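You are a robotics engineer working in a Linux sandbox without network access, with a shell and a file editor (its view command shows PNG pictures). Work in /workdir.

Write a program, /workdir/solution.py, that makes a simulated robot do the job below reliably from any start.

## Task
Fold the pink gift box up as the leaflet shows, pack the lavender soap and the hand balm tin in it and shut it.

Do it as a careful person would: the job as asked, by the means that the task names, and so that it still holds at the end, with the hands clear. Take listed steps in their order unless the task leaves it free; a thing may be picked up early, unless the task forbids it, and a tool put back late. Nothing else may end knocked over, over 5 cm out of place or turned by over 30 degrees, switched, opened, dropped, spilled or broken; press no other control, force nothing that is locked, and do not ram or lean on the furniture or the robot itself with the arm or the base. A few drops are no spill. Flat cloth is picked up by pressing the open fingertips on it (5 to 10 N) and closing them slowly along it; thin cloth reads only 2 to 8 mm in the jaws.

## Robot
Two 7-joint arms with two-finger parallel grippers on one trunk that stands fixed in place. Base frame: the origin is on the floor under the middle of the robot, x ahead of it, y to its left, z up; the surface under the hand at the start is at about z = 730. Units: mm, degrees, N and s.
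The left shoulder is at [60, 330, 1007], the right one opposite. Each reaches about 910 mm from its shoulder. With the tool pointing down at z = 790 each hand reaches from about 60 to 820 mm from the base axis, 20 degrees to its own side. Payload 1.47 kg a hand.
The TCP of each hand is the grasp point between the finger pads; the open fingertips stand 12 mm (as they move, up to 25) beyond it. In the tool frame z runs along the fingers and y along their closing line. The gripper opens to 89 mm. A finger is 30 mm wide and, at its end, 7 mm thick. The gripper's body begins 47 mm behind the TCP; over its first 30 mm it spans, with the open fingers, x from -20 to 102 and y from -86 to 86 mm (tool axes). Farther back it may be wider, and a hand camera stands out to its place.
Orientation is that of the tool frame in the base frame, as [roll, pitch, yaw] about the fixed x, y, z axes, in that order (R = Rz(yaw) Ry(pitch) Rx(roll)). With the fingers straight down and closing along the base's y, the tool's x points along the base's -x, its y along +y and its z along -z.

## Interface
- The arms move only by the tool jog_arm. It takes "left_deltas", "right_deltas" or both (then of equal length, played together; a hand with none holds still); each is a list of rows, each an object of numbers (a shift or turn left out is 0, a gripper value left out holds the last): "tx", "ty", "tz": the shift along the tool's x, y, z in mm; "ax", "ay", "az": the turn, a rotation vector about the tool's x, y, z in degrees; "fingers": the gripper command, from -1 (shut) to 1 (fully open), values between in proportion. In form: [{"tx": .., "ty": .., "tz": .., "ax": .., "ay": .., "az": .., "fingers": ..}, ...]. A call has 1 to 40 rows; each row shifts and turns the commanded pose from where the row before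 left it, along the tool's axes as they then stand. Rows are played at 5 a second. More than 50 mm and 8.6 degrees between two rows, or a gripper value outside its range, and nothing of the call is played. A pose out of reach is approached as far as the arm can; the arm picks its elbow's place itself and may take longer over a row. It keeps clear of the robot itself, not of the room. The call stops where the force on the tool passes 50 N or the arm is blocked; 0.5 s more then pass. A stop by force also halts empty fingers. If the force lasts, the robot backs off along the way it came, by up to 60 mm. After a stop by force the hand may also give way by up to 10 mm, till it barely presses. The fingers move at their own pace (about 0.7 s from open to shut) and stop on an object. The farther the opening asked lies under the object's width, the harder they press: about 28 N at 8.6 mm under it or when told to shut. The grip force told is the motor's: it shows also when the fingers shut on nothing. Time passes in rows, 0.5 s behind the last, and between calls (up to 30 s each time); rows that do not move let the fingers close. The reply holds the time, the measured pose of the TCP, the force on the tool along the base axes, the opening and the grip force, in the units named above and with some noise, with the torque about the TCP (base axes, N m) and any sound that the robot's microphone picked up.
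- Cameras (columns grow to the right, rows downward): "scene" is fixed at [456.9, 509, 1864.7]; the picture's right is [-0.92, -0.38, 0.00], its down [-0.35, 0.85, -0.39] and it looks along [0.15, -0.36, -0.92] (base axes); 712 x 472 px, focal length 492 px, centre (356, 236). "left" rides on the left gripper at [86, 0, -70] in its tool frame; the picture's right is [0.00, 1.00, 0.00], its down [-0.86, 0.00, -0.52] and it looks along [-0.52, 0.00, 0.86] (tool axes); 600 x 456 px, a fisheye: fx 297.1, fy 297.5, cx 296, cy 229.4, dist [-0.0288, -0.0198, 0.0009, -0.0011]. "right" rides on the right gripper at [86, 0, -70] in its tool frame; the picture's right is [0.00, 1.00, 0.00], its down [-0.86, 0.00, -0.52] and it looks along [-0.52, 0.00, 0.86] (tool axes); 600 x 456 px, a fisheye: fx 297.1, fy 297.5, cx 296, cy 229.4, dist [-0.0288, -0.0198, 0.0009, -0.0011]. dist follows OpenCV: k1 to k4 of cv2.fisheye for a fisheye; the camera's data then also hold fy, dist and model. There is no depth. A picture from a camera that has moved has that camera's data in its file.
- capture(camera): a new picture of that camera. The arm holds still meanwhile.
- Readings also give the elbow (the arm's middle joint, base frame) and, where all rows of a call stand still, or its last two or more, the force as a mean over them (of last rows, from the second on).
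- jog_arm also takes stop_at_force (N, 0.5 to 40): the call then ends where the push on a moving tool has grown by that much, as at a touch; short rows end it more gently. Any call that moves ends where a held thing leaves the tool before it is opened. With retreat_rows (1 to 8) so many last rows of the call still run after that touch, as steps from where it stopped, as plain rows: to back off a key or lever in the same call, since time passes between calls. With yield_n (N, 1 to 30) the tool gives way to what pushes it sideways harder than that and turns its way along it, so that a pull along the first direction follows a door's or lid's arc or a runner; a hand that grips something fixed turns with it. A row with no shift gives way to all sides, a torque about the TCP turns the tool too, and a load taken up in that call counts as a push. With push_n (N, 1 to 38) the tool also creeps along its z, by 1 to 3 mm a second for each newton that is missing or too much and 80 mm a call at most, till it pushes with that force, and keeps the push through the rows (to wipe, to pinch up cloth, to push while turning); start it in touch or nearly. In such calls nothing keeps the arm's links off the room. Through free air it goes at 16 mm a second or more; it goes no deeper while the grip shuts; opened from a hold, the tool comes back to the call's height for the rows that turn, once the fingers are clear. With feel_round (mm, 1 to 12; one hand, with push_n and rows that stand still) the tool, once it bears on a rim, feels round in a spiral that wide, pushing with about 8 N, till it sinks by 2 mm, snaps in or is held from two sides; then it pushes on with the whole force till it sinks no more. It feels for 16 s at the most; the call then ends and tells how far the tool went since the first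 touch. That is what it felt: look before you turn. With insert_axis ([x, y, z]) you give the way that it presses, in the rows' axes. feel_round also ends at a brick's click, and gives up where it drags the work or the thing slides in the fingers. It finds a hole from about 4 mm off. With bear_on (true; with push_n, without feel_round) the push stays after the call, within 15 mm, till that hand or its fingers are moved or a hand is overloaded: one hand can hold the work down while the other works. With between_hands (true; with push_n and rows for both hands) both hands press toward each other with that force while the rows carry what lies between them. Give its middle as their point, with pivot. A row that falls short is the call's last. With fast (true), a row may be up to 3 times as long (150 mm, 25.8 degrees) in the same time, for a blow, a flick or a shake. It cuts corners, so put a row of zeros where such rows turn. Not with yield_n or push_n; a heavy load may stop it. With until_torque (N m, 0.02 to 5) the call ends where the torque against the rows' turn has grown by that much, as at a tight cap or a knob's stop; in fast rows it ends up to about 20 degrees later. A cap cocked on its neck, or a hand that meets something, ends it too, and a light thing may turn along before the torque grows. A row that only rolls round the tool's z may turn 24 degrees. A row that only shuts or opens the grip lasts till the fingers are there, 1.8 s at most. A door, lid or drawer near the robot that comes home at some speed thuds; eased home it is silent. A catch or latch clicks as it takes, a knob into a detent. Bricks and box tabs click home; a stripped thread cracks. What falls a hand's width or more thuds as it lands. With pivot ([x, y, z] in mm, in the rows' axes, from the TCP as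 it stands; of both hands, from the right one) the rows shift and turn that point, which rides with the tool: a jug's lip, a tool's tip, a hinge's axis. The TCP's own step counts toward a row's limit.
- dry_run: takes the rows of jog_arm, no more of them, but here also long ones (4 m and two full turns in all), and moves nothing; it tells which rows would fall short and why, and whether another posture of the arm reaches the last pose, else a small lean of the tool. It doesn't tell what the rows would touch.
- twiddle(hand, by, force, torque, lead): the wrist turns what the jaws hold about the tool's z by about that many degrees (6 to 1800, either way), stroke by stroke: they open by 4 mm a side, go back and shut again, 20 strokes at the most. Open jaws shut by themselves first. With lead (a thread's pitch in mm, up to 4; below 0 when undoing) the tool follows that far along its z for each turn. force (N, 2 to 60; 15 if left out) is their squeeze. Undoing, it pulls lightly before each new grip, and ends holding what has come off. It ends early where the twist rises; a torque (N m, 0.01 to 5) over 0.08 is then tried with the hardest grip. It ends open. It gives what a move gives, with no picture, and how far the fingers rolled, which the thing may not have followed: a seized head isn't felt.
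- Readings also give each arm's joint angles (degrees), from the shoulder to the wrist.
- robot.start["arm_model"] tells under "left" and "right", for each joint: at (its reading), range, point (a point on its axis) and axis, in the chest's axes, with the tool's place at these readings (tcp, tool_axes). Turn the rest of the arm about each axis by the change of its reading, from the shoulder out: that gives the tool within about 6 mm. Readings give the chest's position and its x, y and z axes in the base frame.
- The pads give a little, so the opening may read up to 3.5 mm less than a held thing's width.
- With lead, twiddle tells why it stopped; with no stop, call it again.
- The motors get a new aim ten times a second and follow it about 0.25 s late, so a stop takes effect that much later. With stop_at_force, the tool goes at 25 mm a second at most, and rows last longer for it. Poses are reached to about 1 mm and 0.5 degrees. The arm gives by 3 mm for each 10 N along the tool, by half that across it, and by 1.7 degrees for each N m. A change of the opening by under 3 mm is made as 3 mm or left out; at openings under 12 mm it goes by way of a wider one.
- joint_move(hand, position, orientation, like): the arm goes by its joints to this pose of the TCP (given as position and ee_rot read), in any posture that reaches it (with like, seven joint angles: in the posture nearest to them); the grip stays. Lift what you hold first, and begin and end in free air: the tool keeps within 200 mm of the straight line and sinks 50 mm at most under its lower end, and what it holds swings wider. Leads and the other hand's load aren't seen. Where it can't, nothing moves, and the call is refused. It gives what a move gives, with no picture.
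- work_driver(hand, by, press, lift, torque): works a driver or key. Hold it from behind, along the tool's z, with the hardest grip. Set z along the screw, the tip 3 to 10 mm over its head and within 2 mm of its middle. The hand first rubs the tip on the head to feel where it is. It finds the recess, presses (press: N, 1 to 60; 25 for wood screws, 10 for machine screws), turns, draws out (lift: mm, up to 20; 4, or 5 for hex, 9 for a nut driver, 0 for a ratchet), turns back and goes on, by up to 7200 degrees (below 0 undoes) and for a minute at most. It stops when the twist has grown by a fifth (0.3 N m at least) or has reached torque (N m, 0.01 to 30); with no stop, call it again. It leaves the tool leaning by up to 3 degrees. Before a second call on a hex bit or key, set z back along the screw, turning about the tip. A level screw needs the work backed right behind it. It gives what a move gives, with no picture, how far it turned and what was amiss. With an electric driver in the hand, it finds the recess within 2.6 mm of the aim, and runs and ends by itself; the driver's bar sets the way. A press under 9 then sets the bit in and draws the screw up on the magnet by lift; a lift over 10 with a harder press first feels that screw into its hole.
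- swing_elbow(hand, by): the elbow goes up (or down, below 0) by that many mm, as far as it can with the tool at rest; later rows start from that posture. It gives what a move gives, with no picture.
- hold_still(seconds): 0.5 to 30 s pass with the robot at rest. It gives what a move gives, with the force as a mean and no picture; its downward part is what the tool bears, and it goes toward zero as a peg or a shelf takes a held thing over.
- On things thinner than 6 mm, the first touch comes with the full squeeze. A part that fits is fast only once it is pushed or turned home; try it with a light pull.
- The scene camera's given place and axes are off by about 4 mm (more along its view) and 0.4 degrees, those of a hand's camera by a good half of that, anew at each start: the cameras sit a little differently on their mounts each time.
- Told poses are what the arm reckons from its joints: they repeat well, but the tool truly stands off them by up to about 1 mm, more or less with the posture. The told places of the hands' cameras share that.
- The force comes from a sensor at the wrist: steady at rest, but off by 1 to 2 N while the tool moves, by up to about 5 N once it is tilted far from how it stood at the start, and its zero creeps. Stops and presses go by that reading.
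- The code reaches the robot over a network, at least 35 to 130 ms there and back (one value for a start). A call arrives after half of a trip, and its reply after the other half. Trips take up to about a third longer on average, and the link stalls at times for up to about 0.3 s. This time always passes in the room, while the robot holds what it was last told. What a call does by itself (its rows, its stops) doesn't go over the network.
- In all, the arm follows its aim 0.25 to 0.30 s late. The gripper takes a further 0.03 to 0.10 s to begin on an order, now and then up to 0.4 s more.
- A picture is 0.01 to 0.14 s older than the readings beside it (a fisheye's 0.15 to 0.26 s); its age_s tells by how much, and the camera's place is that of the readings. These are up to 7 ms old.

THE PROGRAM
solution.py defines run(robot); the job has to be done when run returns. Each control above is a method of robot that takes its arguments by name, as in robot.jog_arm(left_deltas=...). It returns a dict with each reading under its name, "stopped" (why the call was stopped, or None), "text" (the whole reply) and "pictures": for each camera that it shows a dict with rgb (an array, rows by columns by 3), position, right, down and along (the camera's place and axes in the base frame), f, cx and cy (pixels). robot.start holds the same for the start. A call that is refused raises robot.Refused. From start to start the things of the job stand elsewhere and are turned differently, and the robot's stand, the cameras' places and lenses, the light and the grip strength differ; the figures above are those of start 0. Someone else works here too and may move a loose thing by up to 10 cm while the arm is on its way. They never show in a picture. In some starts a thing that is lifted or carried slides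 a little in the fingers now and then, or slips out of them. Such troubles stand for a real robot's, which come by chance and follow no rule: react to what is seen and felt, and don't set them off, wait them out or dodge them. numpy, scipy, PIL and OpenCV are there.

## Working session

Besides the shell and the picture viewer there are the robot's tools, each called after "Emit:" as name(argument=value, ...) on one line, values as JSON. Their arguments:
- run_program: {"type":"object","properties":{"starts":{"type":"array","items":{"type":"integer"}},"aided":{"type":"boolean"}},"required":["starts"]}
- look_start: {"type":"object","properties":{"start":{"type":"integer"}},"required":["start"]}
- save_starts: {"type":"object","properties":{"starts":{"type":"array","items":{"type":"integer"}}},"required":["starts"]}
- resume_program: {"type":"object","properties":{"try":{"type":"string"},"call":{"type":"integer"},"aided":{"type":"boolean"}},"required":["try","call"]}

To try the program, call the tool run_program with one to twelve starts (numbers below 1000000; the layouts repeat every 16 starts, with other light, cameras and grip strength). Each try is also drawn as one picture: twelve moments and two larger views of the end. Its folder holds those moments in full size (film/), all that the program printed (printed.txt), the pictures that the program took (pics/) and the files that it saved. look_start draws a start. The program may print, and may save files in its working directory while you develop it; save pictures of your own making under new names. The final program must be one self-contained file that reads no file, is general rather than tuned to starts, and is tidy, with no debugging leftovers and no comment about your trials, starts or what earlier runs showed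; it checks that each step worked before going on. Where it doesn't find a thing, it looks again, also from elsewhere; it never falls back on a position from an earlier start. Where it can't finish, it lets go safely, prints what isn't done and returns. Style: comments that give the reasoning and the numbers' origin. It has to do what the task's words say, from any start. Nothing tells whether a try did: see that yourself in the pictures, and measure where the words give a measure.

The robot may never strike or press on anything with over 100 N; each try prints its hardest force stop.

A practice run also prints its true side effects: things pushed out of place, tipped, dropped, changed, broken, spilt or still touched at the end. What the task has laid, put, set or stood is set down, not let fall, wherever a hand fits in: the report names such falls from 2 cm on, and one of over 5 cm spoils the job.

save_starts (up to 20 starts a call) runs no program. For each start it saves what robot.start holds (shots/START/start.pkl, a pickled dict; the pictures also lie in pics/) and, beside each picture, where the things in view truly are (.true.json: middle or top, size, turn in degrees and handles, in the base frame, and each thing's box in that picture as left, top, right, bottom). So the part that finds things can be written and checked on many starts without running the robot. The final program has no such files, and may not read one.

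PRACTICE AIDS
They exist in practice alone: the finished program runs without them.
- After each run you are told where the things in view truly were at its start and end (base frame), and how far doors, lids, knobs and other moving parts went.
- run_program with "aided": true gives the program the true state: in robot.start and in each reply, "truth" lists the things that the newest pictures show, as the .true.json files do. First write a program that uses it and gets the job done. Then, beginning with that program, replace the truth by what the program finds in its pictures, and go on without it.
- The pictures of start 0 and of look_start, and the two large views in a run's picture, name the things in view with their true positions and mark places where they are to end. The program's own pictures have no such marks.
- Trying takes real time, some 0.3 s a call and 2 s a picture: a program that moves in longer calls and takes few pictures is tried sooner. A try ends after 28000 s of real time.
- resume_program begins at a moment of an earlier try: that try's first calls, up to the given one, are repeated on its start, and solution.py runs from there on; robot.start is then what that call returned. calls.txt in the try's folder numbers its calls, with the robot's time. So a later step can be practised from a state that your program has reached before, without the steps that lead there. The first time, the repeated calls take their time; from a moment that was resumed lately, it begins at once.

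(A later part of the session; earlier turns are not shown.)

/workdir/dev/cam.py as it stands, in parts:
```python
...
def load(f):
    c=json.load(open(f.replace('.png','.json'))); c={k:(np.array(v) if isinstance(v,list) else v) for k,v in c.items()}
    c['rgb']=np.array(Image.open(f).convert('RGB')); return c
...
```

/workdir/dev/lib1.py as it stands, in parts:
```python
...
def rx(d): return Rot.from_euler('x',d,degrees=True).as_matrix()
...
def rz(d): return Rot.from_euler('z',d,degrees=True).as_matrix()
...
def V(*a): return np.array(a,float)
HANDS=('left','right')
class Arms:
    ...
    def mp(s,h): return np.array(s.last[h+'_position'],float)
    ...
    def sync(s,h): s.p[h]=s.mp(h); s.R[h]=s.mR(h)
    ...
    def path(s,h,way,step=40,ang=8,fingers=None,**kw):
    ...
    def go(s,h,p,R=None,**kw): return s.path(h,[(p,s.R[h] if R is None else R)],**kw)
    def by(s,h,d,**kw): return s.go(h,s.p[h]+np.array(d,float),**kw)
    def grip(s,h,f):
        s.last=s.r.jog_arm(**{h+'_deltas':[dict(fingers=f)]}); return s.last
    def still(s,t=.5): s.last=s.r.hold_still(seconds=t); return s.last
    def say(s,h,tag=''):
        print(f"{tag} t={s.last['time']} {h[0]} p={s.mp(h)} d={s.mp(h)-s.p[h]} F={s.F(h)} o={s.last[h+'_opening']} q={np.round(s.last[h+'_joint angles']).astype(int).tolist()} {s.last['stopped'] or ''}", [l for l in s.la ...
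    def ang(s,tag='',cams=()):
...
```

Emit:
run_program(starts=[5])

```text
start 5: the program ran to its end; ended at 136 s after 113 calls; force stops 0; side effects: none; picture: runs/004_start5/film.png
truly, at the start (base frame, mm): pink gift box middle [568.0, 11.0, 731.0], turned -86.0 degrees; lavender soap middle [601.0, 408.0, 739.0], turned 7.0 degrees; pink gift box inside top [572.0, 11.0, 732.0], turned -86.0 degrees; hand balm tin middle [562.0, -248.0, 739.0], turned -109.0 degrees; pink gift box right front ear middle [496.0, -100.0, 731.0], turned to -0.0 degrees (shut 90.0, open 0.0); pink gift box right inner wall middle [581.0, -172.0, 731.0], turned to -0.0 degrees (shut 90.0, open 0.0); pink gift box right wall top middle [579.0, -139.0, 731.0], turned to -0.0 degrees (shut 90.0, open 0.0); pink gift box right outer wall middle [577.0, -106.0, 731.0], turned to -0.0 degrees (shut 90.0, open 0.0); pink gift box front wall middle [487.0, 5.0, 731.0], turned to 0.0 degrees (shut 90.0, open 0.0); pink gift box right back ear middle [656.0, -89.0, 731.0], turned to 0.0 degrees (shut 90.0, open 0.0); pink gift box left front ear middle [481.0, 111.0, 731.0], turned to -0.0 degrees (shut 90.0, open 0.0); pink gift box back wall middle [650.0, 16.0, 731.0], turned to -0.0 degrees (shut 90.0, open 0.0); pink gift box right lid wing middle [739.0, -78.0, 731.0], turned to 0.0 degrees (shut 90.0, open 0.0); pink gift box left outer wall middle [560.0, 128.0, 731.0], turned to -0.0 degrees (shut 90.0, open 0.0)
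truly, at the end (base frame, mm): pink gift box middle [568.0, 11.0, 731.0], turned -86.0 degrees; lavender soap middle [601.0, 408.0, 739.0], turned 7.0 degrees; pink gift box inside top [572.0, 11.0, 732.0], turned -86.0 degrees; hand balm tin middle [562.0, -248.0, 739.0], turned -109.0 degrees; pink gift box right front ear middle [496.0, -100.0, 731.0], turned to -0.0 degrees (shut 90.0, open 0.0); pink gift box front wall middle [487.0, 5.0, 731.0], turned to 0.0 degrees (shut 90.0, open 0.0); pink gift box right outer wall middle [577.0, -106.0, 731.0], turned to -0.0 degrees (shut 90.0, open 0.0); pink gift box right wall top middle [579.0, -139.0, 731.0], turned to -0.0 degrees (shut 90.0, open 0.0); pink gift box right inner wall middle [581.0, -172.0, 731.0], turned to -0.0 degrees (shut 90.0, open 0.0); pink gift box right back ear middle [656.0, -89.0, 731.0], turned to 0.0 degrees (shut 90.0, open 0.0); pink gift box back wall middle [650.0, 16.0, 731.0], turned to -0.0 degrees (shut 90.0, open 0.0); pink gift box left inner wall middle [556.0, 193.0, 731.0], turned to -0.0 degrees (shut 90.0, open 0.0); pink gift box left front ear middle [481.0, 111.0, 731.0], turned to -0.0 degrees (shut 90.0, open 0.0); pink gift box left wall top middle [558.0, 161.0, 731.0], turned to -0.0 degrees (shut 90.0, open 0.0); pink gift box left outer wall middle [560.0, 128.0, 731.0], turned to -0.0 degrees (shut 90.0, open 0.0); pink gift box left back ear middle [641.0, 122.0, 731.0], turned to 0.0 degrees (shut 90.0, open 0.0)
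truly, parts that move: pink gift box right front ear turns from 90 (shut) to 0 (open) degrees: -0 at the start, -0 to -0 on the way, -0 at the end; pink gift box right inner wall turns from 90 (shut) to 0 (open) degrees: -0 at the start, -0 to -0 on the way, -0 at the end; pink gift box right wall top turns from 90 (shut) to 0 (open) degrees: -0 at the start, -0 to -0 on the way, -0 at the end; pink gift box right outer wall turns from 90 (shut) to 0 (open) degrees: -0 at the start, -0 to -0 on the way, -0 at the end; pink gift box front wall turns from 90 (shut) to 0 (open) degrees: 0 at the start, 0 to 0 on the way, 0 at the end; pink gift box right back ear turns from 90 (shut) to 0 (open) degrees: 0 at the start, 0 to 0 on the way, 0 at the end; pink gift box left front ear turns from 90 (shut) to 0 (open) degrees: -0 at the start, -0 to -0 on the way, -0 at the end; pink gift box back wall turns from 90 (shut) to 0 (open) degrees: -0 at the start, -0 to -0 on the way, -0 at the end
t=89.1 r p=[ 480.2 -330.3  758.7] d=[0. 0. 1.] F=[-1.6 -0.2  2.6] o=0.0 q=[123, -70, -106, 104, -54, 94, -142]  
ry30 +2 t=90.9 r p=[ 480.2 -330.3  758.7] d=[0. 0. 2.] F=[-2.4 -0.5  4.9] o=0.0 q=[123, -70, -106, 104, -54, 94, -142]  
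ry30 up t=92.8 r p=[ 479.6 -330.7  796.6] d=[-0.6 -0.4 -0.1] F=[-0.9  0.2 -0.3] o=0.0 q=[121, -67, -102, 104, -51, 97, -142]  
ry-30 above t=96.8 r p=[ 480.1 -330.1  767.7] d=[ 0.1 -0.1 -0.3] F=[0.5 0.2 0.4] o=0.0 q=[85, -67, -101, 151, -118, 50, -109]  
ry-30 touch t=99.7 r p=[ 480.  -330.5  758.8] d=[0. 0. 0.] F=[0.5 0.2 0.5] o=0.0 q=[86, -67, -103, 151, -120, 50, -108] stopped in row 12 (right hand): the force on the tool changed by as much as was asked; the commanded pose now lies on the row's line, as far along as the tool got 
ry-30 still t=100.7 r p=[ 480.  -330.5  758.8] d=[0. 0. 0.] F=[0.5 0.3 0.3] o=0.0 q=[86, -67, -103, 151, -120, 50, -108]  
   torque [-0.04, 0.05, 0.0]
ry-30 +1 t=102.5 r p=[ 480.  -330.5  758.8] d=[0. 0. 1.] F=[ 0.3 -0.2  2.8] o=0.0 q=[86, -67, -103, 151, -121, 50, -108]  
ry-30 +2 t=104.4 r p=[ 480.  -330.4  758.8] d=[0.  0.1 2. ] F=[-0.4 -0.5  5.2] o=0.0 q=[86, -67, -103, 151, -121, 50, -108]  
ry-30 up t=106.2 r p=[ 480.1 -330.5  796.5] d=[ 0.1  0.  -0.3] F=[0.6 0.  0.3] o=0.0 q=[82, -64, -95, 152, -112, 50, -112]  
half above t=110.6 r p=[ 479.7 -330.3  764.9] d=[-0.3 -0.3 -0.1] F=[-0.4  0.1  0.1] o=44.8 q=[101, -63, -98, 133, -75, 66, -131]  
half touch t=113.8 r p=[ 479.9 -330.3  754.1] d=[0. 0. 0.] F=[-0.5 -0.2  0.7] o=44.8 q=[102, -64, -100, 133, -77, 65, -131] stopped in row 13 (right hand): the force on the tool changed by as much as was asked; the commanded pose now lies on the row's line, as far along as the tool got 
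half still t=114.8 r p=[ 480.  -330.4  754.1] d=[ 0.1 -0.1  0. ] F=[-0.3 -0.1  0.4] o=44.8 q=[102, -64, -100, 133, -77, 65, -130]  
   torque [0.04, -0.03, 0.01]
half +1 t=116.7 r p=[ 480.  -330.4  754.1] d=[ 0.1 -0.1  1. ] F=[-0.8 -0.4  2.7] o=44.8 q=[102, -64, -100, 133, -77, 65, -131]  
half +2 t=118.5 r p=[ 480.1 -330.3  754. ] d=[0.2 0.  1.9] F=[-1.6 -0.9  5. ] o=44.8 q=[102, -64, -100, 133, -77, 65, -131]  
half up t=120.3 r p=[ 480.4 -330.   791.6] d=[ 0.5  0.3 -0.5] F=[-0.4 -0.1  0.3] o=44.8 q=[99, -62, -94, 133, -71, 68, -132]  
 t=129.8 l p=[459.6 213.3 949.6] d=[-40.4  83.3  49.6] F=[-0.2  0.1 -0.1] o=88.9 q=[-117, -91, 61, 115, 89, 148, 175]  
 t=134.2 r p=[500.1 -59.6 899.1] d=[ 0.1  0.4 -0.9] F=[-0.3 -0.1  0.2] o=88.9 q=[147, -39, -102, 110, -42, 67, -30]
```

```bash
cd /workdir; cut -c1-220 $(ls -d runs/* | tail -1)/printed.txt | grep -v above
```

```text
open touch t=7.5 r p=[ 480.  -330.2  742.5] d=[0. 0. 0.] F=[ 0.1 -0.3  0.4] o=88.9 q=[122, -31, -126, 136, -48, 34, -146] stopped in row 15 (right hand): the force on the tool changed by as much as was asked; the command
open still t=8.5 r p=[ 479.9 -330.2  742.5] d=[-0.1  0.   0. ] F=[ 0.1 -0.1  0. ] o=88.9 q=[122, -31, -126, 136, -48, 34, -146]  
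   torque [0.03, 0.01, 0.0]
open +1 t=10.3 r p=[ 480.  -330.3  742.5] d=[ 0.  -0.1  1. ] F=[-0.9 -0.5  2.8] o=88.9 q=[122, -31, -126, 136, -48, 34, -146]  
open +2 t=12.2 r p=[ 480.  -330.2  742.5] d=[0. 0. 2.] F=[-2.  -0.6  5.7] o=88.9 q=[122, -31, -126, 136, -48, 34, -146]  
open up t=14.0 r p=[ 480.3 -330.3  780.4] d=[ 0.3 -0.1 -0.1] F=[ 0.1 -0.1 -0.1] o=88.9 q=[114, -26, -116, 137, -40, 38, -151]  
time: 14.0
left_position: [334.3, 622.1, 1024.9]
left_ee_rot: [180.0, 0.0, 180.0]
left_wrist_force: [-0.1, 0.2, 0.0]
left_mean force: [-0.1, 0.11, -0.1]
left_wrist_torque: [-0.03, -0.02, 0.01]
left_opening: 88.9
left_grip_force: 0.0
left_joint angles: [-55.3, -15.1, 7.6, 123.0, 2.1, 72.1, 131.3]
left_elbow: [50.9, 304.0, 1303.0]
right_position: [480.3, -330.3, 780.4]
right_ee_rot: [180.0, 0.1, -179.9]
right_wrist_force: [0.1, -0.1, -0.1]
right_mean force: [0.1, -0.07, -0.19]
right_wrist_torque: [0.01, 0.01, 0.0]
right_opening: 88.9
right_grip_force: 0.1
right_joint angles: [113.7, -26.1, -115.8, 137.0, -40.0, 37.9, -151.2]
right_elbow: [162.9, -448.0, 1259.9]
chest position: [-0.1, 0.1, 1007.0]
chest axes: [[1.0, 0.0, 0.0], [0.0, 1.0, 0.0], [0.0, 0.0, 1.0]]
shut touch t=21.0 r p=[ 479.9 -329.6  754.8] d=[0. 0. 0.] F=[ 0.1 -0.1  0. ] o=0.0 q=[119, -29, -122, 136, -46, 36, -147] stopped in row 12 (right hand): the force on the tool changed by as much as was asked; the command
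shut still t=22.1 r p=[ 479.9 -329.7  754.8] d=[ 0.  -0.1  0. ] F=[ 0.  -0.1 -0.1] o=0.0 q=[119, -29, -122, 136, -46, 36, -147]  
   torque [0.0, -0.01, 0.0]
shut +1 t=23.9 r p=[ 480.  -329.7  754.8] d=[ 0.1 -0.1  1. ] F=[-1.  -0.3  2.7] o=0.0 q=[119, -29, -122, 136, -46, 36, -147]  
shut +2 t=25.7 r p=[ 480.  -329.7  754.8] d=[ 0.1 -0.1  2. ] F=[-2.3 -0.7  5.7] o=0.0 q=[119, -30, -122, 136, -46, 36, -147]  
shut up t=27.6 r p=[ 480.1 -329.7  793.1] d=[ 0.2 -0.1  0.3] F=[-0.2 -0.1 -0.2] o=0.0 q=[110, -25, -112, 137, -38, 40, -152]  
rx30 touch t=33.9 r p=[ 479.9 -330.4  753.6] d=[0. 0. 0.] F=[0.  0.1 0.1] o=0.0 q=[93, -64, -109, 132, -47, 45, -164] stopped in row 13 (right hand): the force on the tool changed by as much as was asked; the commanded p
rx30 still t=35.0 r p=[ 480.  -330.4  753.6] d=[0.1 0.  0. ] F=[-0.1 -0.1  0. ] o=0.0 q=[93, -64, -109, 132, -47, 45, -164]  
   torque [0.04, -0.03, 0.02]
rx30 +1 t=36.8 r p=[ 480.  -330.4  753.5] d=[0.1 0.  0.9] F=[-0.8 -0.2  2.4] o=0.0 q=[93, -64, -109, 132, -47, 45, -164]  
rx30 +2 t=38.6 r p=[ 480.  -330.4  753.5] d=[0.1 0.  1.9] F=[-1.8 -0.5  5. ] o=0.0 q=[93, -64, -109, 132, -47, 45, -164]  
rx30 up t=40.4 r p=[ 479.4 -329.9  791.8] d=[-0.5  0.5  0.2] F=[-0.1  0.2 -0.3] o=0.0 q=[90, -62, -102, 133, -43, 49, -163]  
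rx-30 touch t=47.6 r p=[ 479.7 -329.4  753.5] d=[0. 0. 0.] F=[0.3 0.4 0.1] o=0.0 q=[137, -37, -122, 129, -70, 67, -117] stopped in row 13 (right hand): the force on the tool changed by as much as was asked; the commanded
rx-30 still t=48.7 r p=[ 479.7 -329.4  753.5] d=[0. 0. 0.] F=[0.2 0.2 0. ] o=0.0 q=[137, -37, -122, 129, -70, 67, -117]  
   torque [-0.07, 0.01, -0.04]
rx-30 +1 t=50.6 r p=[ 479.7 -329.3  753.4] d=[0.  0.1 0.9] F=[-0.6  0.   2.5] o=0.0 q=[137, -37, -122, 129, -70, 67, -117]  
rx-30 +2 t=52.5 r p=[ 479.7 -329.3  753.4] d=[0.  0.1 1.9] F=[-1.8 -0.4  5.2] o=0.0 q=[137, -37, -122, 129, -70, 67, -116]  
rx-30 up t=54.3 r p=[ 479.5 -330.   791.8] d=[-0.2 -0.6  0.3] F=[0.3 0.3 0. ] o=0.0 q=[132, -32, -115, 130, -65, 68, -121]  
rx50 touch t=62.0 r p=[ 480.  -331.1  750.8] d=[0. 0. 0.] F=[-0.1  0.4  0.1] o=0.0 q=[84, -90, -106, 125, -49, 58, -171] stopped in row 12 (right hand): the force on the tool changed by as much as was asked; the commande
rx50 still t=63.1 r p=[ 480.  -331.   750.8] d=[0.  0.1 0. ] F=[ 0.   0.4 -0.2] o=0.0 q=[84, -90, -106, 125, -49, 58, -171]  
   torque [0.02, -0.02, 0.02]
rx50 +1 t=64.9 r p=[ 480.  -331.   750.7] d=[0.  0.1 0.9] F=[-0.6  0.5  2.3] o=0.0 q=[84, -90, -106, 125, -48, 58, -171]  
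rx50 +2 t=66.7 r p=[ 480.  -331.   750.7] d=[0.  0.1 1.9] F=[-1.3  0.1  4.4] o=0.0 q=[84, -90, -106, 125, -48, 58, -171]  
rx50 up t=68.6 r p=[ 479.9 -331.   788.3] d=[-0.1  0.1 -0.5] F=[ 0.   0.4 -0.2] o=0.0 q=[83, -88, -102, 126, -46, 61, -168]  
rx65 touch t=72.5 r p=[ 479.8 -329.8  760.1] d=[0. 0. 0.] F=[-0.1  0.8  0.9] o=0.0 q=[80, -106, -104, 118, -46, 69, -175] stopped in row 3 (right hand): the force on the tool changed by as much as was asked; the commande
rx65 still t=73.5 r p=[ 479.8 -329.8  760.2] d=[0.  0.  0.1] F=[-0.4  0.9  0.6] o=0.0 q=[80, -106, -105, 118, -46, 68, -175]  
   torque [0.01, -0.02, -0.01]
rx65 +1 t=75.3 r p=[ 479.9 -329.7  760.1] d=[0.1 0.1 1. ] F=[-0.5  1.   2.1] o=0.0 q=[80, -106, -105, 118, -46, 68, -175]  
rx65 +2 t=77.2 r p=[ 479.9 -329.6  759.9] d=[0.1 0.2 1.8] F=[-1.3  1.   4.3] o=0.0 q=[80, -106, -105, 119, -46, 68, -175]  
rx65 up t=79.0 r p=[ 480.1 -330.2  798.4] d=[ 0.3 -0.4  0.3] F=[-0.3  0.8 -0.2] o=0.0 q=[80, -104, -101, 120, -43, 70, -172]  
ry30 touch t=86.2 r p=[ 480.2 -330.3  758.7] d=[0. 0. 0.] F=[-0.8  0.1  0.4] o=0.0 q=[122, -70, -106, 104, -54, 94, -142] stopped in row 11 (right hand): the force on the tool changed by as much as was asked; the command
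ry30 still t=87.2 r p=[ 480.2 -330.4  758.7] d=[ 0.  -0.1  0. ] F=[-0.7  0.1  0.2] o=0.0 q=[122, -70, -106, 104, -54, 94, -142]  
   torque [-0.04, -0.07, -0.01]
ry30 +1 t=89.1 r p=[ 480.2 -330.3  758.7] d=[0. 0. 1.] F=[-1.6 -0.2  2.6] o=0.0 q=[123, -70, -106, 104, -54, 94, -142]  
ry30 +2 t=90.9 r p=[ 480.2 -330.3  758.7] d=[0. 0. 2.] F=[-2.4 -0.5  4.9] o=0.0 q=[123, -70, -106, 104, -54, 94, -142]  
ry30 up t=92.8 r p=[ 479.6 -330.7  796.6] d=[-0.6 -0.4 -0.1] F=[-0.9  0.2 -0.3] o=0.0 q=[121, -67, -102, 104, -51, 97, -142]  
ry-30 touch t=99.7 r p=[ 480.  -330.5  758.8] d=[0. 0. 0.] F=[0.5 0.2 0.5] o=0.0 q=[86, -67, -103, 151, -120, 50, -108] stopped in row 12 (right hand): the force on the tool changed by as much as was asked; the commanded
ry-30 still t=100.7 r p=[ 480.  -330.5  758.8] d=[0. 0. 0.] F=[0.5 0.3 0.3] o=0.0 q=[86, -67, -103, 151, -120, 50, -108]  
   torque [-0.04, 0.05, 0.0]
ry-30 +1 t=102.5 r p=[ 480.  -330.5  758.8] d=[0. 0. 1.] F=[ 0.3 -0.2  2.8] o=0.0 q=[86, -67, -103, 151, -121, 50, -108]  
ry-30 +2 t=104.4 r p=[ 480.  -330.4  758.8] d=[0.  0.1 2. ] F=[-0.4 -0.5  5.2] o=0.0 q=[86, -67, -103, 151, -121, 50, -108]  
ry-30 up t=106.2 r p=[ 480.1 -330.5  796.5] d=[ 0.1  0.  -0.3] F=[0.6 0.  0.3] o=0.0 q=[82, -64, -95, 152, -112, 50, -112]  
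half touch t=113.8 r p=[ 479.9 -330.3  754.1] d=[0. 0. 0.] F=[-0.5 -0.2  0.7] o=44.8 q=[102, -64, -100, 133, -77, 65, -131] stopped in row 13 (right hand): the force on the tool changed by as much as was asked; the comma
half still t=114.8 r p=[ 480.  -330.4  754.1] d=[ 0.1 -0.1  0. ] F=[-0.3 -0.1  0.4] o=44.8 q=[102, -64, -100, 133, -77, 65, -130]  
   torque [0.04, -0.03, 0.01]
half +1 t=116.7 r p=[ 480.  -330.4  754.1] d=[ 0.1 -0.1  1. ] F=[-0.8 -0.4  2.7] o=44.8 q=[102, -64, -100, 133, -77, 65, -131]  
half +2 t=118.5 r p=[ 480.1 -330.3  754. ] d=[0.2 0.  1.9] F=[-1.6 -0.9  5. ] o=44.8 q=[102, -64, -100, 133, -77, 65, -131]  
half up t=120.3 r p=[ 480.4 -330.   791.6] d=[ 0.5  0.3 -0.5] F=[-0.4 -0.1  0.3] o=44.8 q=[99, -62, -94, 133, -71, 68, -132]  
 t=129.8 l p=[459.6 213.3 949.6] d=[-40.4  83.3  49.6] F=[-0.2  0.1 -0.1] o=88.9 q=[-117, -91, 61, 115, 89, 148, 175]  
 t=134.2 r p=[500.1 -59.6 899.1] d=[ 0.1  0.4 -0.9] F=[-0.3 -0.1  0.2] o=88.9 q=[147, -39, -102, 110, -42, 67, -30]  
```

```bash
cd /workdir; cat > dev/mont.py <<'E'
import sys,glob
from PIL import Image
# usage: mont.py run pattern cols scale [first last]
run=sorted(glob.glob('runs/*'))[-1] if sys.argv[1]=='-' else glob.glob(f'runs/{int(sys.argv[1]):03d}_*')[0]
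fs=sorted(glob.glob(f'{run}/{sys.argv[2]}'))
cols=int(sys.argv[3]); s=float(sys.argv[4])
if len(sys.argv)>5: fs=eval('fs['+sys.argv[5]+']') if ':' in sys.argv[5] else [fs[int(i)] for i in sys.argv[5].split(',')]
ims=[Image.open(f).convert('RGB') for f in fs]
if len(sys.argv)>6: ims=[i.crop(tuple(map(int,sys.argv[6].split(',')))) for i in ims]
ims=[i.resize((int(i.width*s),int(i.height*s)),Image.LANCZOS) for i in ims]
w=max(i.width for i in ims);h=max(i.height for i in ims)
W=Image.new('RGB',(w*cols,h*((len(ims)+cols-1)//cols)))
from PIL import ImageDraw
for k,i in enumerate(ims):
    ImageDraw.Draw(i).text((2,2),fs[k].split('/')[-1][:-4],fill=(0,255,255)); W.paste(i,((k%cols)*w,(k//cols)*h))
W.save('dev/a.png'); print(run,len(fs),W.size)
E
python3 dev/mont.py - 'pics/*left.png' 2 1.2 1:
```

```text
runs/004_start5 4 (1440, 1094)
```

View /workdir/dev/a.png

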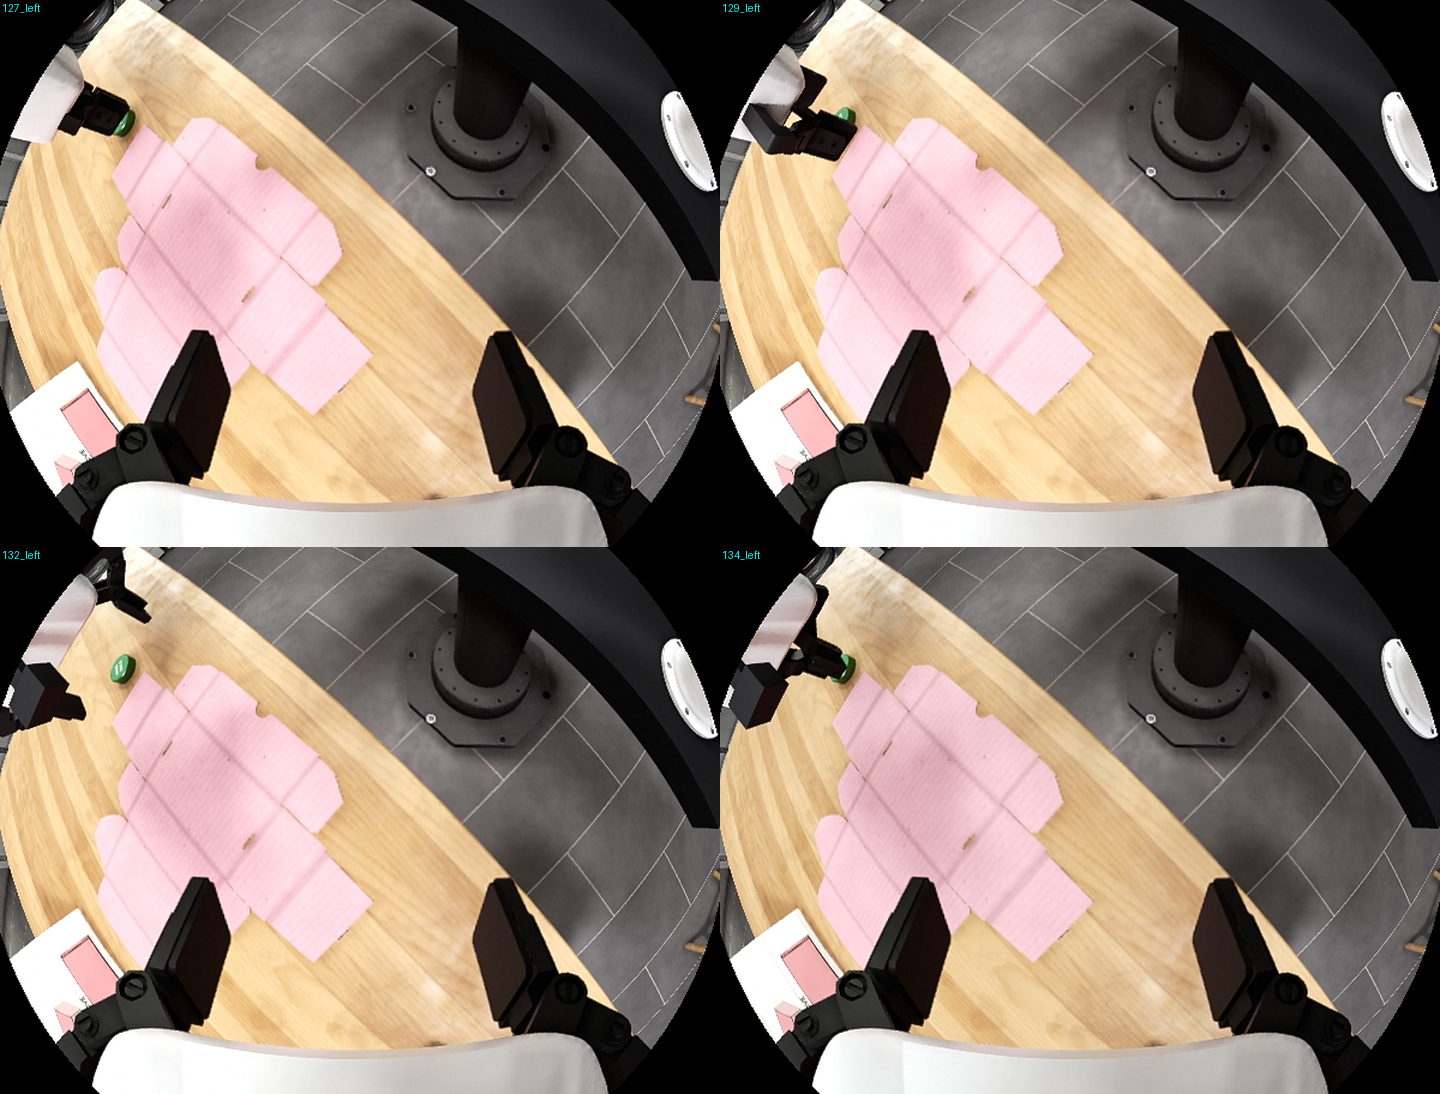

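```bash
cd /workdir; cat >> dev/lib1.py <<'E'
TIP=24.8
class Box:
    def __init__(s,o,yaw): s.o=V(o[0],o[1],730); s.R=rz(yaw)
    def P(s,u,v,z): return s.o+s.R@V(u,v,z)
    def inv(s,p): return s.R.T@(p-s.o)
def tcp(pt,R,off=(0,0,TIP)): return pt-R@np.array(off,float)
E
cat dev/lib1.py > solution.py; cat >> solution.py <<'E'
def run(robot):
    a=Arms(robot); B=Box((568.3,11),4.0); L,R_='left','right'
    a.grip(L,-1); a.grip(R_,-1)
    RL=B.R@rx(-35)@rz(-90)@D
    a.go(L,tcp(B.P(20,55,150),RL),RL); a.say(L)
    a.go(L,tcp(B.P(20,55,15),RL),RL)
    a.by(L,V(0,0,-15),step=2,stop_at_force=2); a.by(L,V(0,0,-5)); a.still(); a.say(L,'hold')
    RR=B.R@rz(90)@D
    a.go(R_,tcp(B.P(-125,-45,120),RR),RR); a.say(R_)
    a.go(R_,tcp(B.P(-125,-45,6),RR),RR)
    a.by(R_,V(0,0,-15),step=1,stop_at_force=1.5); a.say(R_,'table')
    a.by(R_,V(0,0,.2)); 
    a.by(R_,B.R@V(15,0,0),step=1,stop_at_force=3); a.still(); a.say(R_,'edge'); print(B.inv(a.mp(R_)))
    p0=a.p[R_].copy()
    a.by(R_,B.R@V(1,0,0)); a.still(); a.say(R_,'edge+1')
    a.ang('',['scene'])
    for th in [2,5,10,15,20,30,40,50,60]:
        t=np.radians(th)
        a.go(R_,p0+B.R@V(1+61*(1-np.cos(t)),0,61*np.sin(t)),step=3); a.say(R_,str(th)); a.ang()
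    robot.capture(camera='left')
    p=a.p[R_].copy()
    a.by(R_,B.R@V(-35,0,0),step=10); a.still(1); a.say(R_,'back'); a.ang('',['scene'])
E
```

```text
(no output)
```

Emit:
run_program(starts=[5], aided=true)

```text
start 5: the program ran to its end; ended at 42 s after 29 calls; force stops 0; side effects: gift box is still touched; picture: runs/005_start5/film.png
truly, at the start (base frame, mm): pink gift box middle [568.0, 11.0, 731.0], turned -86.0 degrees; lavender soap middle [601.0, 408.0, 739.0], turned 7.0 degrees; pink gift box inside top [572.0, 11.0, 732.0], turned -86.0 degrees; hand balm tin middle [562.0, -248.0, 739.0], turned -109.0 degrees; pink gift box right front ear middle [496.0, -100.0, 731.0], turned to -0.0 degrees (shut 90.0, open 0.0); pink gift box right inner wall middle [581.0, -172.0, 731.0], turned to -0.0 degrees (shut 90.0, open 0.0); pink gift box right wall top middle [579.0, -139.0, 731.0], turned to -0.0 degrees (shut 90.0, open 0.0); pink gift box right outer wall middle [577.0, -106.0, 731.0], turned to -0.0 degrees (shut 90.0, open 0.0); pink gift box front wall middle [487.0, 5.0, 731.0], turned to 0.0 degrees (shut 90.0, open 0.0); pink gift box right back ear middle [656.0, -89.0, 731.0], turned to 0.0 degrees (shut 90.0, open 0.0); pink gift box left front ear middle [481.0, 111.0, 731.0], turned to -0.0 degrees (shut 90.0, open 0.0); pink gift box back wall middle [650.0, 16.0, 731.0], turned to -0.0 degrees (shut 90.0, open 0.0); pink gift box right lid wing middle [739.0, -78.0, 731.0], turned to 0.0 degrees (shut 90.0, open 0.0); pink gift box left outer wall middle [560.0, 128.0, 731.0], turned to -0.0 degrees (shut 90.0, open 0.0)
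truly, at the end (base frame, mm): pink gift box middle [569.0, 10.0, 731.0], turned -86.0 degrees; pink gift box inside top [573.0, 11.0, 732.0], turned -86.0 degrees; hand balm tin middle [562.0, -248.0, 739.0], turned -109.0 degrees; pink gift box left outer wall middle [562.0, 127.0, 731.0], turned to 0.0 degrees (shut 90.0, open 0.0); pink gift box left back ear middle [642.0, 121.0, 731.0], turned to 0.0 degrees (shut 90.0, open 0.0); pink gift box left wall top middle [559.0, 160.0, 731.0], turned to -0.0 degrees (shut 90.0, open 0.0); pink gift box back wall middle [651.0, 16.0, 731.0], turned to 0.0 degrees (shut 90.0, open 0.0); pink gift box left front ear middle [482.0, 110.0, 731.0], turned to 0.0 degrees (shut 90.0, open 0.0); pink gift box left inner wall middle [557.0, 193.0, 731.0], turned to -0.0 degrees (shut 90.0, open 0.0); pink gift box front wall middle [488.0, 5.0, 731.0], turned to 0.0 degrees (shut 90.0, open 0.0); pink gift box left lid wing middle [726.0, 122.0, 731.0], turned to 0.0 degrees (shut 90.0, open 0.0); pink gift box right front ear middle [496.0, -101.0, 731.0], turned to 0.0 degrees (shut 90.0, open 0.0); pink gift box lid middle [732.0, 21.0, 731.0], turned to -0.0 degrees (shut 90.0, open 0.0); pink gift box right back ear middle [657.0, -90.0, 731.0], turned to 0.0 degrees (shut 90.0, open 0.0); pink gift box right outer wall middle [577.0, -106.0, 731.0], turned to 0.0 degrees (shut 90.0, open 0.0); pink gift box right wall top middle [579.0, -140.0, 731.0], turned to 0.0 degrees (shut 90.0, open 0.0)
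truly, parts that move: pink gift box right front ear turns from 90 (shut) to 0 (open) degrees: -0 at the start, -0 to -0 on the way, 0 at the end; pink gift box right inner wall turns from 90 (shut) to 0 (open) degrees: -0 at the start, -0 to -0 on the way, -0 at the end; pink gift box right wall top turns from 90 (shut) to 0 (open) degrees: -0 at the start, -0 to -0 on the way, 0 at the end; pink gift box right outer wall turns from 90 (shut) to 0 (open) degrees: -0 at the start, -0 to -0 on the way, 0 at the end; pink gift box front wall turns from 90 (shut) to 0 (open) degrees: 0 at the start, 0 to 0 on the way, 0 at the end; pink gift box right back ear turns from 90 (shut) to 0 (open) degrees: 0 at the start, 0 to 0 on the way, 0 at the end; pink gift box left front ear turns from 90 (shut) to 0 (open) degrees: -0 at the start, -0 to -0 on the way, 0 at the end; pink gift box back wall turns from 90 (shut) to 0 (open) degrees: -0 at the start, -0 to -0 on the way, 0 at the end
, -175]  
[-120.7  -72.8  119.4]
edge+1 t=28.6 r p=[454.3 -70.9 848.5] d=[ 0.2 -0.9 -0.9] F=[ 0.  -0.2 -0.2] o=0.0 q=[146, -99, -72, 118, -88, 111, -175]  
 [569.0, 10.0, 731.0] -86.0 0 bw=0 fw=0 lbe=0 lfe=0 liw=-0 llw=0 low=0 lwt=-0 lid=-0 rfe=0 row=0 rwt=0
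2 t=29.5 r p=[454.2 -69.9 850.3] d=[ 0.1  0.1 -1.2] F=[ 0.  -0.1 -0.2] o=0.0 q=[146, -100, -71, 118, -89, 112, -175]  
 [569.0, 10.0, 731.0] -86.0 0 bw=0 fw=0 lbe=0 lfe=0 liw=-0 llw=0 low=0 lwt=-0 lid=-0 rfe=0 row=0 rwt=0
5 t=30.5 r p=[454.2 -70.  854.4] d=[-0.1  0.  -0.3] F=[ 0.  -0.1 -0.1] o=0.0 q=[147, -101, -70, 117, -90, 114, -176]  
 [569.0, 10.0, 731.0] -86.0 0 bw=0 fw=0 lbe=0 lfe=0 liw=-0 llw=0 low=0 lwt=-0 lid=-0 rbe=0 rfe=0 row=0
10 t=31.4 r p=[454.8 -69.9 859.3] d=[-0.2  0.1 -0.7] F=[ 0.1 -0.2 -0.1] o=0.0 q=[148, -103, -68, 117, -91, 116, -176]  
 [569.0, 10.0, 731.0] -86.0 0 bw=0 fw=0 lbe=0 lfe=0 liw=-0 llw=0 low=0 lwt=-0 lid=-0 rbe=0 rfe=0 row=0
15 t=32.4 r p=[455.7 -69.5 864.5] d=[-0.5  0.4 -0.7] F=[-0.1  0.1 -0.2] o=0.0 q=[148, -100, -68, 116, -89, 114, -176]  
 [569.0, 10.0, 731.0] -86.0 0 bw=0 fw=0 lbe=0 lfe=0 liw=-0 llw=0 low=0 lwt=-0 lid=-0 rbe=0 rfe=0 row=0
20 t=34.1 r p=[457.5 -68.5 871.9] d=[-0.3  1.3  1.6] F=[ 0.  -0.1 -0.2] o=0.0 q=[149, -101, -67, 115, -89, 116, -176]  
 [569.0, 10.0, 731.0] -86.0 0 bw=0 fw=0 lbe=0 lfe=0 liw=-0 llw=0 low=0 lwt=-0 lid=-0 rbe=0 rfe=0 row=0
30 t=35.9 r p=[458.7 -70.7 870.7] d=[-3.6 -1.2 -9.2] F=[-0.1  0.  -0.1] o=0.0 q=[149, -102, -66, 115, -90, 117, -175]  
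 [569.0, 10.0, 731.0] -86.0 0 bw=0 fw=0 lbe=0 lfe=0 liw=-0 llw=0 low=0 lwt=-0 lid=-0 rbe=0 rfe=0 row=0
40 t=36.9 r p=[460.7 -72.  871.3] d=[ -7.6  -3.  -17.3] F=[-0.1  0.1 -0.3] o=0.0 q=[148, -100, -68, 115, -88, 115, -175]  
 [569.0, 10.0, 731.0] -86.0 0 bw=0 fw=0 lbe=0 lfe=0 liw=-0 llw=0 low=0 lwt=-0 lid=-0 rbe=0 rfe=0 row=0
50 t=37.9 r p=[462.4 -72.8 872.6] d=[-13.4  -4.3 -23.5] F=[ 0.1 -0.1 -0.2] o=0.0 q=[149, -100, -67, 114, -89, 116, -175]  
 [569.0, 10.0, 731.0] -86.0 0 bw=0 fw=0 lbe=0 lfe=0 liw=-0 llw=0 low=0 lwt=-0 lid=-0 rbe=0 rfe=0 row=0
60 t=39.0 r p=[465.8 -72.8 875.7] d=[-18.7  -4.9 -26.5] F=[ 0.  -0.2 -0.3] o=0.0 q=[150, -100, -67, 113, -88, 116, -175]  
 [569.0, 10.0, 731.0] -86.0 0 bw=0 fw=0 lbe=0 lfe=0 liw=-0 llw=0 low=0 lwt=-0 lid=-0 rbe=0 rfe=0 row=0
back t=42.0 r p=[431.3 -74.4 876. ] d=[-18.3  -4.1 -26.2] F=[ 0.1  0.  -0.2] o=0.0 q=[146, -97, -68, 119, -84, 114, -171]  
 [569.0, 10.0, 731.0] -86.0 0 bw=0 fw=0 lbe=0 lfe=0 liw=-0 llw=0 low=0 lwt=-0 lid=-0 rbe=0 rfe=0 row=0
```

```bash
cd /workdir; cat >> dev/lib1.py <<'E'
class Kin:
    def __init__(s,m,chest=V(0,0,1007)):
        s.at=np.array(m['at']); s.rng=np.array(m['range']); s.pt=np.array(m['point'])+chest
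        s.ax=np.array(m['axis']); s.ax/=np.linalg.norm(s.ax,axis=1)[:,None]
        s.p0=np.array(m['tcp'])+chest; s.R0=Rot.from_matrix(np.array(m['tool_axes']).T).as_matrix()
    def fk(s,q):
        Rs=Rot.from_rotvec(s.ax*np.radians(q-s.at)[:,None]).as_matrix()
        R=np.eye(3); t=np.zeros(3); pts=[];axs=[]
        for Ri,c,w in zip(Rs,s.pt,s.ax):
            pts.append(R@c+t); axs.append(R@w)
            t=t+R@(c-Ri@c); R=R@Ri
        return R@s.p0+t,R@s.R0,np.array(pts),np.array(axs)
    def ik(s,p,R,q,pref=None,it=60):
        q=np.array(q,float); pref=q.copy() if pref is None else np.array(pref,float)
        for i in range(it):
            pp,RR,pts,axs=s.fk(q)
            e=np.r_[(p-pp)/300,Rot.from_matrix(R@RR.T).as_rotvec()]
            J=np.vstack([np.cross(axs,pp-pts).T/300,axs.T])
            Ji=J.T@np.linalg.inv(J@J.T+1e-4*np.eye(6))
            dq=Ji@e+(np.eye(7)-Ji@J)@np.radians(pref-q)*(.3 if i<it-8 else 0)
            dq*=min(1,.3/max(np.abs(dq).max(),1e-9))
            q=np.clip(q+np.degrees(dq),s.rng[:,0]+2,s.rng[:,1]-2)
        return q,np.linalg.norm(e)*300
E
cat > dev/t.py <<'E'
import sys; sys.path.insert(0,'dev')
from lib1 import *
for i in range(16):
    d=pickle.load(open(f'shots/{i}/start.pkl','rb')); print(i,np.round(d['left_joint angles']),np.round(d['right_joint angles']))
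d=pickle.load(open('shots/5/start.pkl','rb'))
K={h:Kin(d['arm_model'][h]) for h in HANDS}
print(K['right'].fk(V(122, -31, -126, 136, -48, 34, -146))[:2])
print(K['right'].fk(V(146, -99, -72, 118, -88, 111, -175))[0],K['left'].fk(V(-117, -91, 61, 115, 89, 148, 175))[0])
for h,s in(('right',-1),('left',1)):
  for p in [V(450,0,760),V(550,0,760),V(700,0,760),V(800,0,760),V(550,s*220,760),V(550,-s*120,760)]:
    q,e=K[h].ik(p,rz(180)@D,V(30,20,0,90,0,60,0),V(30,20,0,90,0,60,0)); print(h,p,q,round(e,1),K[h].fk(q)[2][3])
E
python3 dev/t.py
```

```text
0 [-58. -15.   7. 118.   2.  78. 129.] [ -48.   46.   87.   95.  -46.   84. -137.]
1 [  59.  -36.  -33.  125.  -19.   86. -148.] [  43.   -8.  -14.  113.   -2.   75. -150.]
2 [  41.   -9.  -12.  114.   -2.   74. -151.] [ -67.   21.   90.  114.  -23.   67. -148.]
3 [  38.  -21.  -16.  122.   -6.   78. -156.] [-14.   8. -30.  97.   4.  76. 136.]
4 [  27.   -0.    6.  114.    0.   66. -147.] [-65. -38.  52. 125.  29.  82. 156.]
5 [-55. -15.   8. 123.   2.  72. 131.] [  81.  -29.  -50.  126.  -23.   75. -139.]
6 [-14.  10. -24. 106.   4.  65. 141.] [  79.  -34.  -46.  123.  -24.   83. -138.]
7 [ 108.  -34.  -79.  119.  -35.   72. -136.] [  82.  -30.  -48.  120.  -22.   82. -139.]
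8 [  86.  -32.  -65.  125.  -31.   72. -145.] [  83.  -20.  -51.  122.  -16.   72. -141.]
9 [-24.   8. -14.  94.   2.  79. 141.] [ 108.  -38.  -85.  104.  -38.   82. -150.]
10 [  70.  -19.  -47.  116.  -14.   78. -152.] [-14.   8. -30.  97.   4.  76. 135.]
11 [  39.  -16.  -14.  118.   -4.   77. -154.] [-31. -13. -15. 131.  -4.  62. 136.]
12 [  38.  -19.  -15.  120.   -5.   79. -155.] [  83.  -20.  -50.  116.  -15.   77. -141.]
13 [  94.  -25.  -72.  122.  -26.   68. -146.] [ -56.   39.   90.  105.  -40.   78. -136.]
14 [-25. -17. -25. 121.  -7.  75. 133.] [ -23.   24.   47.   94.  -18.   70. -152.]
15 [  38.  -20.  -16.  125.   -6.   75. -155.] [  84.  -27.  -50.  120.  -21.   79. -139.]
(array([ 481.2, -330.5,  741.8]), array([[-1., -0.,  0.],
       [-0.,  1.,  0.],
       [-0.,  0., -1.]]))
[449.7 -70.6 847.2] [461.9 214.  948.1]
right [450.   0. 760.] [ 44.6  26.6  -4.4 119.1   3.5  34.4  37.8] 0.0 [ 189.4 -207.8 1245.6]
right [550.   0. 760.] [38.7 38.7 -5.5 98.1  5.  43.4 30.8] 0.0 [ 237.9 -193.6 1202.9]
right [700.   0. 760.] [28.4 72.4 -3.2 36.8  3.2 70.9 26.3] 0.0 [ 321.1 -192.3 1045.8]
right [800.   0. 760.] [24.  78.7 -0.1 25.1  0.1 75.6 24. ] 88.0 [ 331.9 -208.9 1013. ]
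right [ 550. -220.  760.] [ 21.5  25.6  -8.9 121.1   6.9  33.7   7.8] 0.0 [ 224.1 -273.9 1248.9]
right [550. 120. 760.] [45.5 53.  -4.3 72.5  4.2 54.7 40.4] 0.0 [ 248.9 -143.5 1141.7]
left [450.   0. 760.] [ 44.6  26.6  -4.4 119.2   3.5  34.4  37.8] 0.0 [ 189.4  208.  1245.7]
left [550.   0. 760.] [38.7 38.7 -5.5 98.2  5.  43.3 30.8] 0.0 [ 237.9  193.8 1202.9]
left [700.   0. 760.] [28.4 72.3 -3.2 36.8  3.2 70.9 26.3] 0.0 [ 321.   192.4 1045.9]
left [800.   0. 760.] [24.  78.7 -0.2 25.1  0.2 75.6 24. ] 88.0 [ 331.8  208.9 1013. ]
left [550. 220. 760.] [ 21.5  25.6  -8.9 121.2   6.9  33.7   7.8] 0.0 [ 224.1  274.  1248.9]
left [ 550. -120.  760.] [45.5 52.9 -4.3 72.6  4.2 54.7 40.4] 0.0 [ 248.9  143.6 1141.8]
```

```bash
cd /workdir; cat >> dev/lib1.py <<'E'
def jm(a,h,p,R,pref=(30,20,0,90,0,60,0)):
    K=Kin(pickle.load(open('/workdir/shots/5/start.pkl','rb'))['arm_model'][h]) if 'arm_model' not in a.r.start else Kin(a.r.start['arm_model'][h])
    best=None
    for j7 in(-100,0,100):
        q0=np.array(pref,float); q0[6]=j7
        q,e=K.ik(p,R,q0,pref); c=e*100+np.abs(q-pref).sum()
        if best is None or c<best[0]: best=(c,q,e)
    a.last=a.r.joint_move(hand=h,position=list(map(float,p)),orientation=Rot.from_matrix(R).as_euler('xyz',degrees=True).tolist(),like=best[1].tolist())
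    a.sync(h); a.say(h,f'jm {np.round(best[1])} {best[2]:.1f}')
E
cat dev/lib1.py > solution.py; cat >> solution.py <<'E'
def run(robot):
    a=Arms(robot); B=Box((568.3,11),4.0); L,R_='left','right'
    a.grip(L,-1); a.grip(R_,-1)
    RL=B.R@rx(-35)@rz(180)@D
    RR=B.R@rz(90)@D
    jm(a,R_,V(450,-200,950),RR)
    jm(a,L,V(550,200,950),RL)
    a.go(L,tcp(B.P(20,55,15),RL),RL)
    a.by(L,V(0,0,-15),step=2,stop_at_force=2); a.by(L,V(0,0,-5)); a.still(); a.say(L,'hold')
    a.go(R_,tcp(B.P(-125,-45,120),RR),RR); a.say(R_)
    a.go(R_,tcp(B.P(-125,-45,6),RR),RR)
    a.by(R_,V(0,0,-15),step=1,stop_at_force=1.5); a.say(R_,'table')
    a.by(R_,V(0,0,.2)); 
    a.by(R_,B.R@V(15,0,0),step=1,stop_at_force=3); a.still(); a.say(R_,'edge'); print(B.inv(a.mp(R_)))
    p0=a.p[R_].copy()
    a.by(R_,B.R@V(1,0,0)); a.still(); a.say(R_,'edge+1')
    a.ang('',['scene'])
    for th in [2,5,10,20,30,45,60]:
        t=np.radians(th)
        a.go(R_,p0+B.R@V(1+61*(1-np.cos(t)),0,61*np.sin(t)),step=3); a.say(R_,str(th)); a.ang()
    robot.capture(camera='left')
    p=a.p[R_].copy()
    a.by(R_,B.R@V(-35,0,0),step=10); a.still(1); a.say(R_,'back'); a.ang('',['scene'])
E
sed -i "s/{s.last\['stopped'\] or ''}/{(s.last['stopped'] or '')[:50]}/" dev/lib1.py solution.py
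```

```text
(no output)
```

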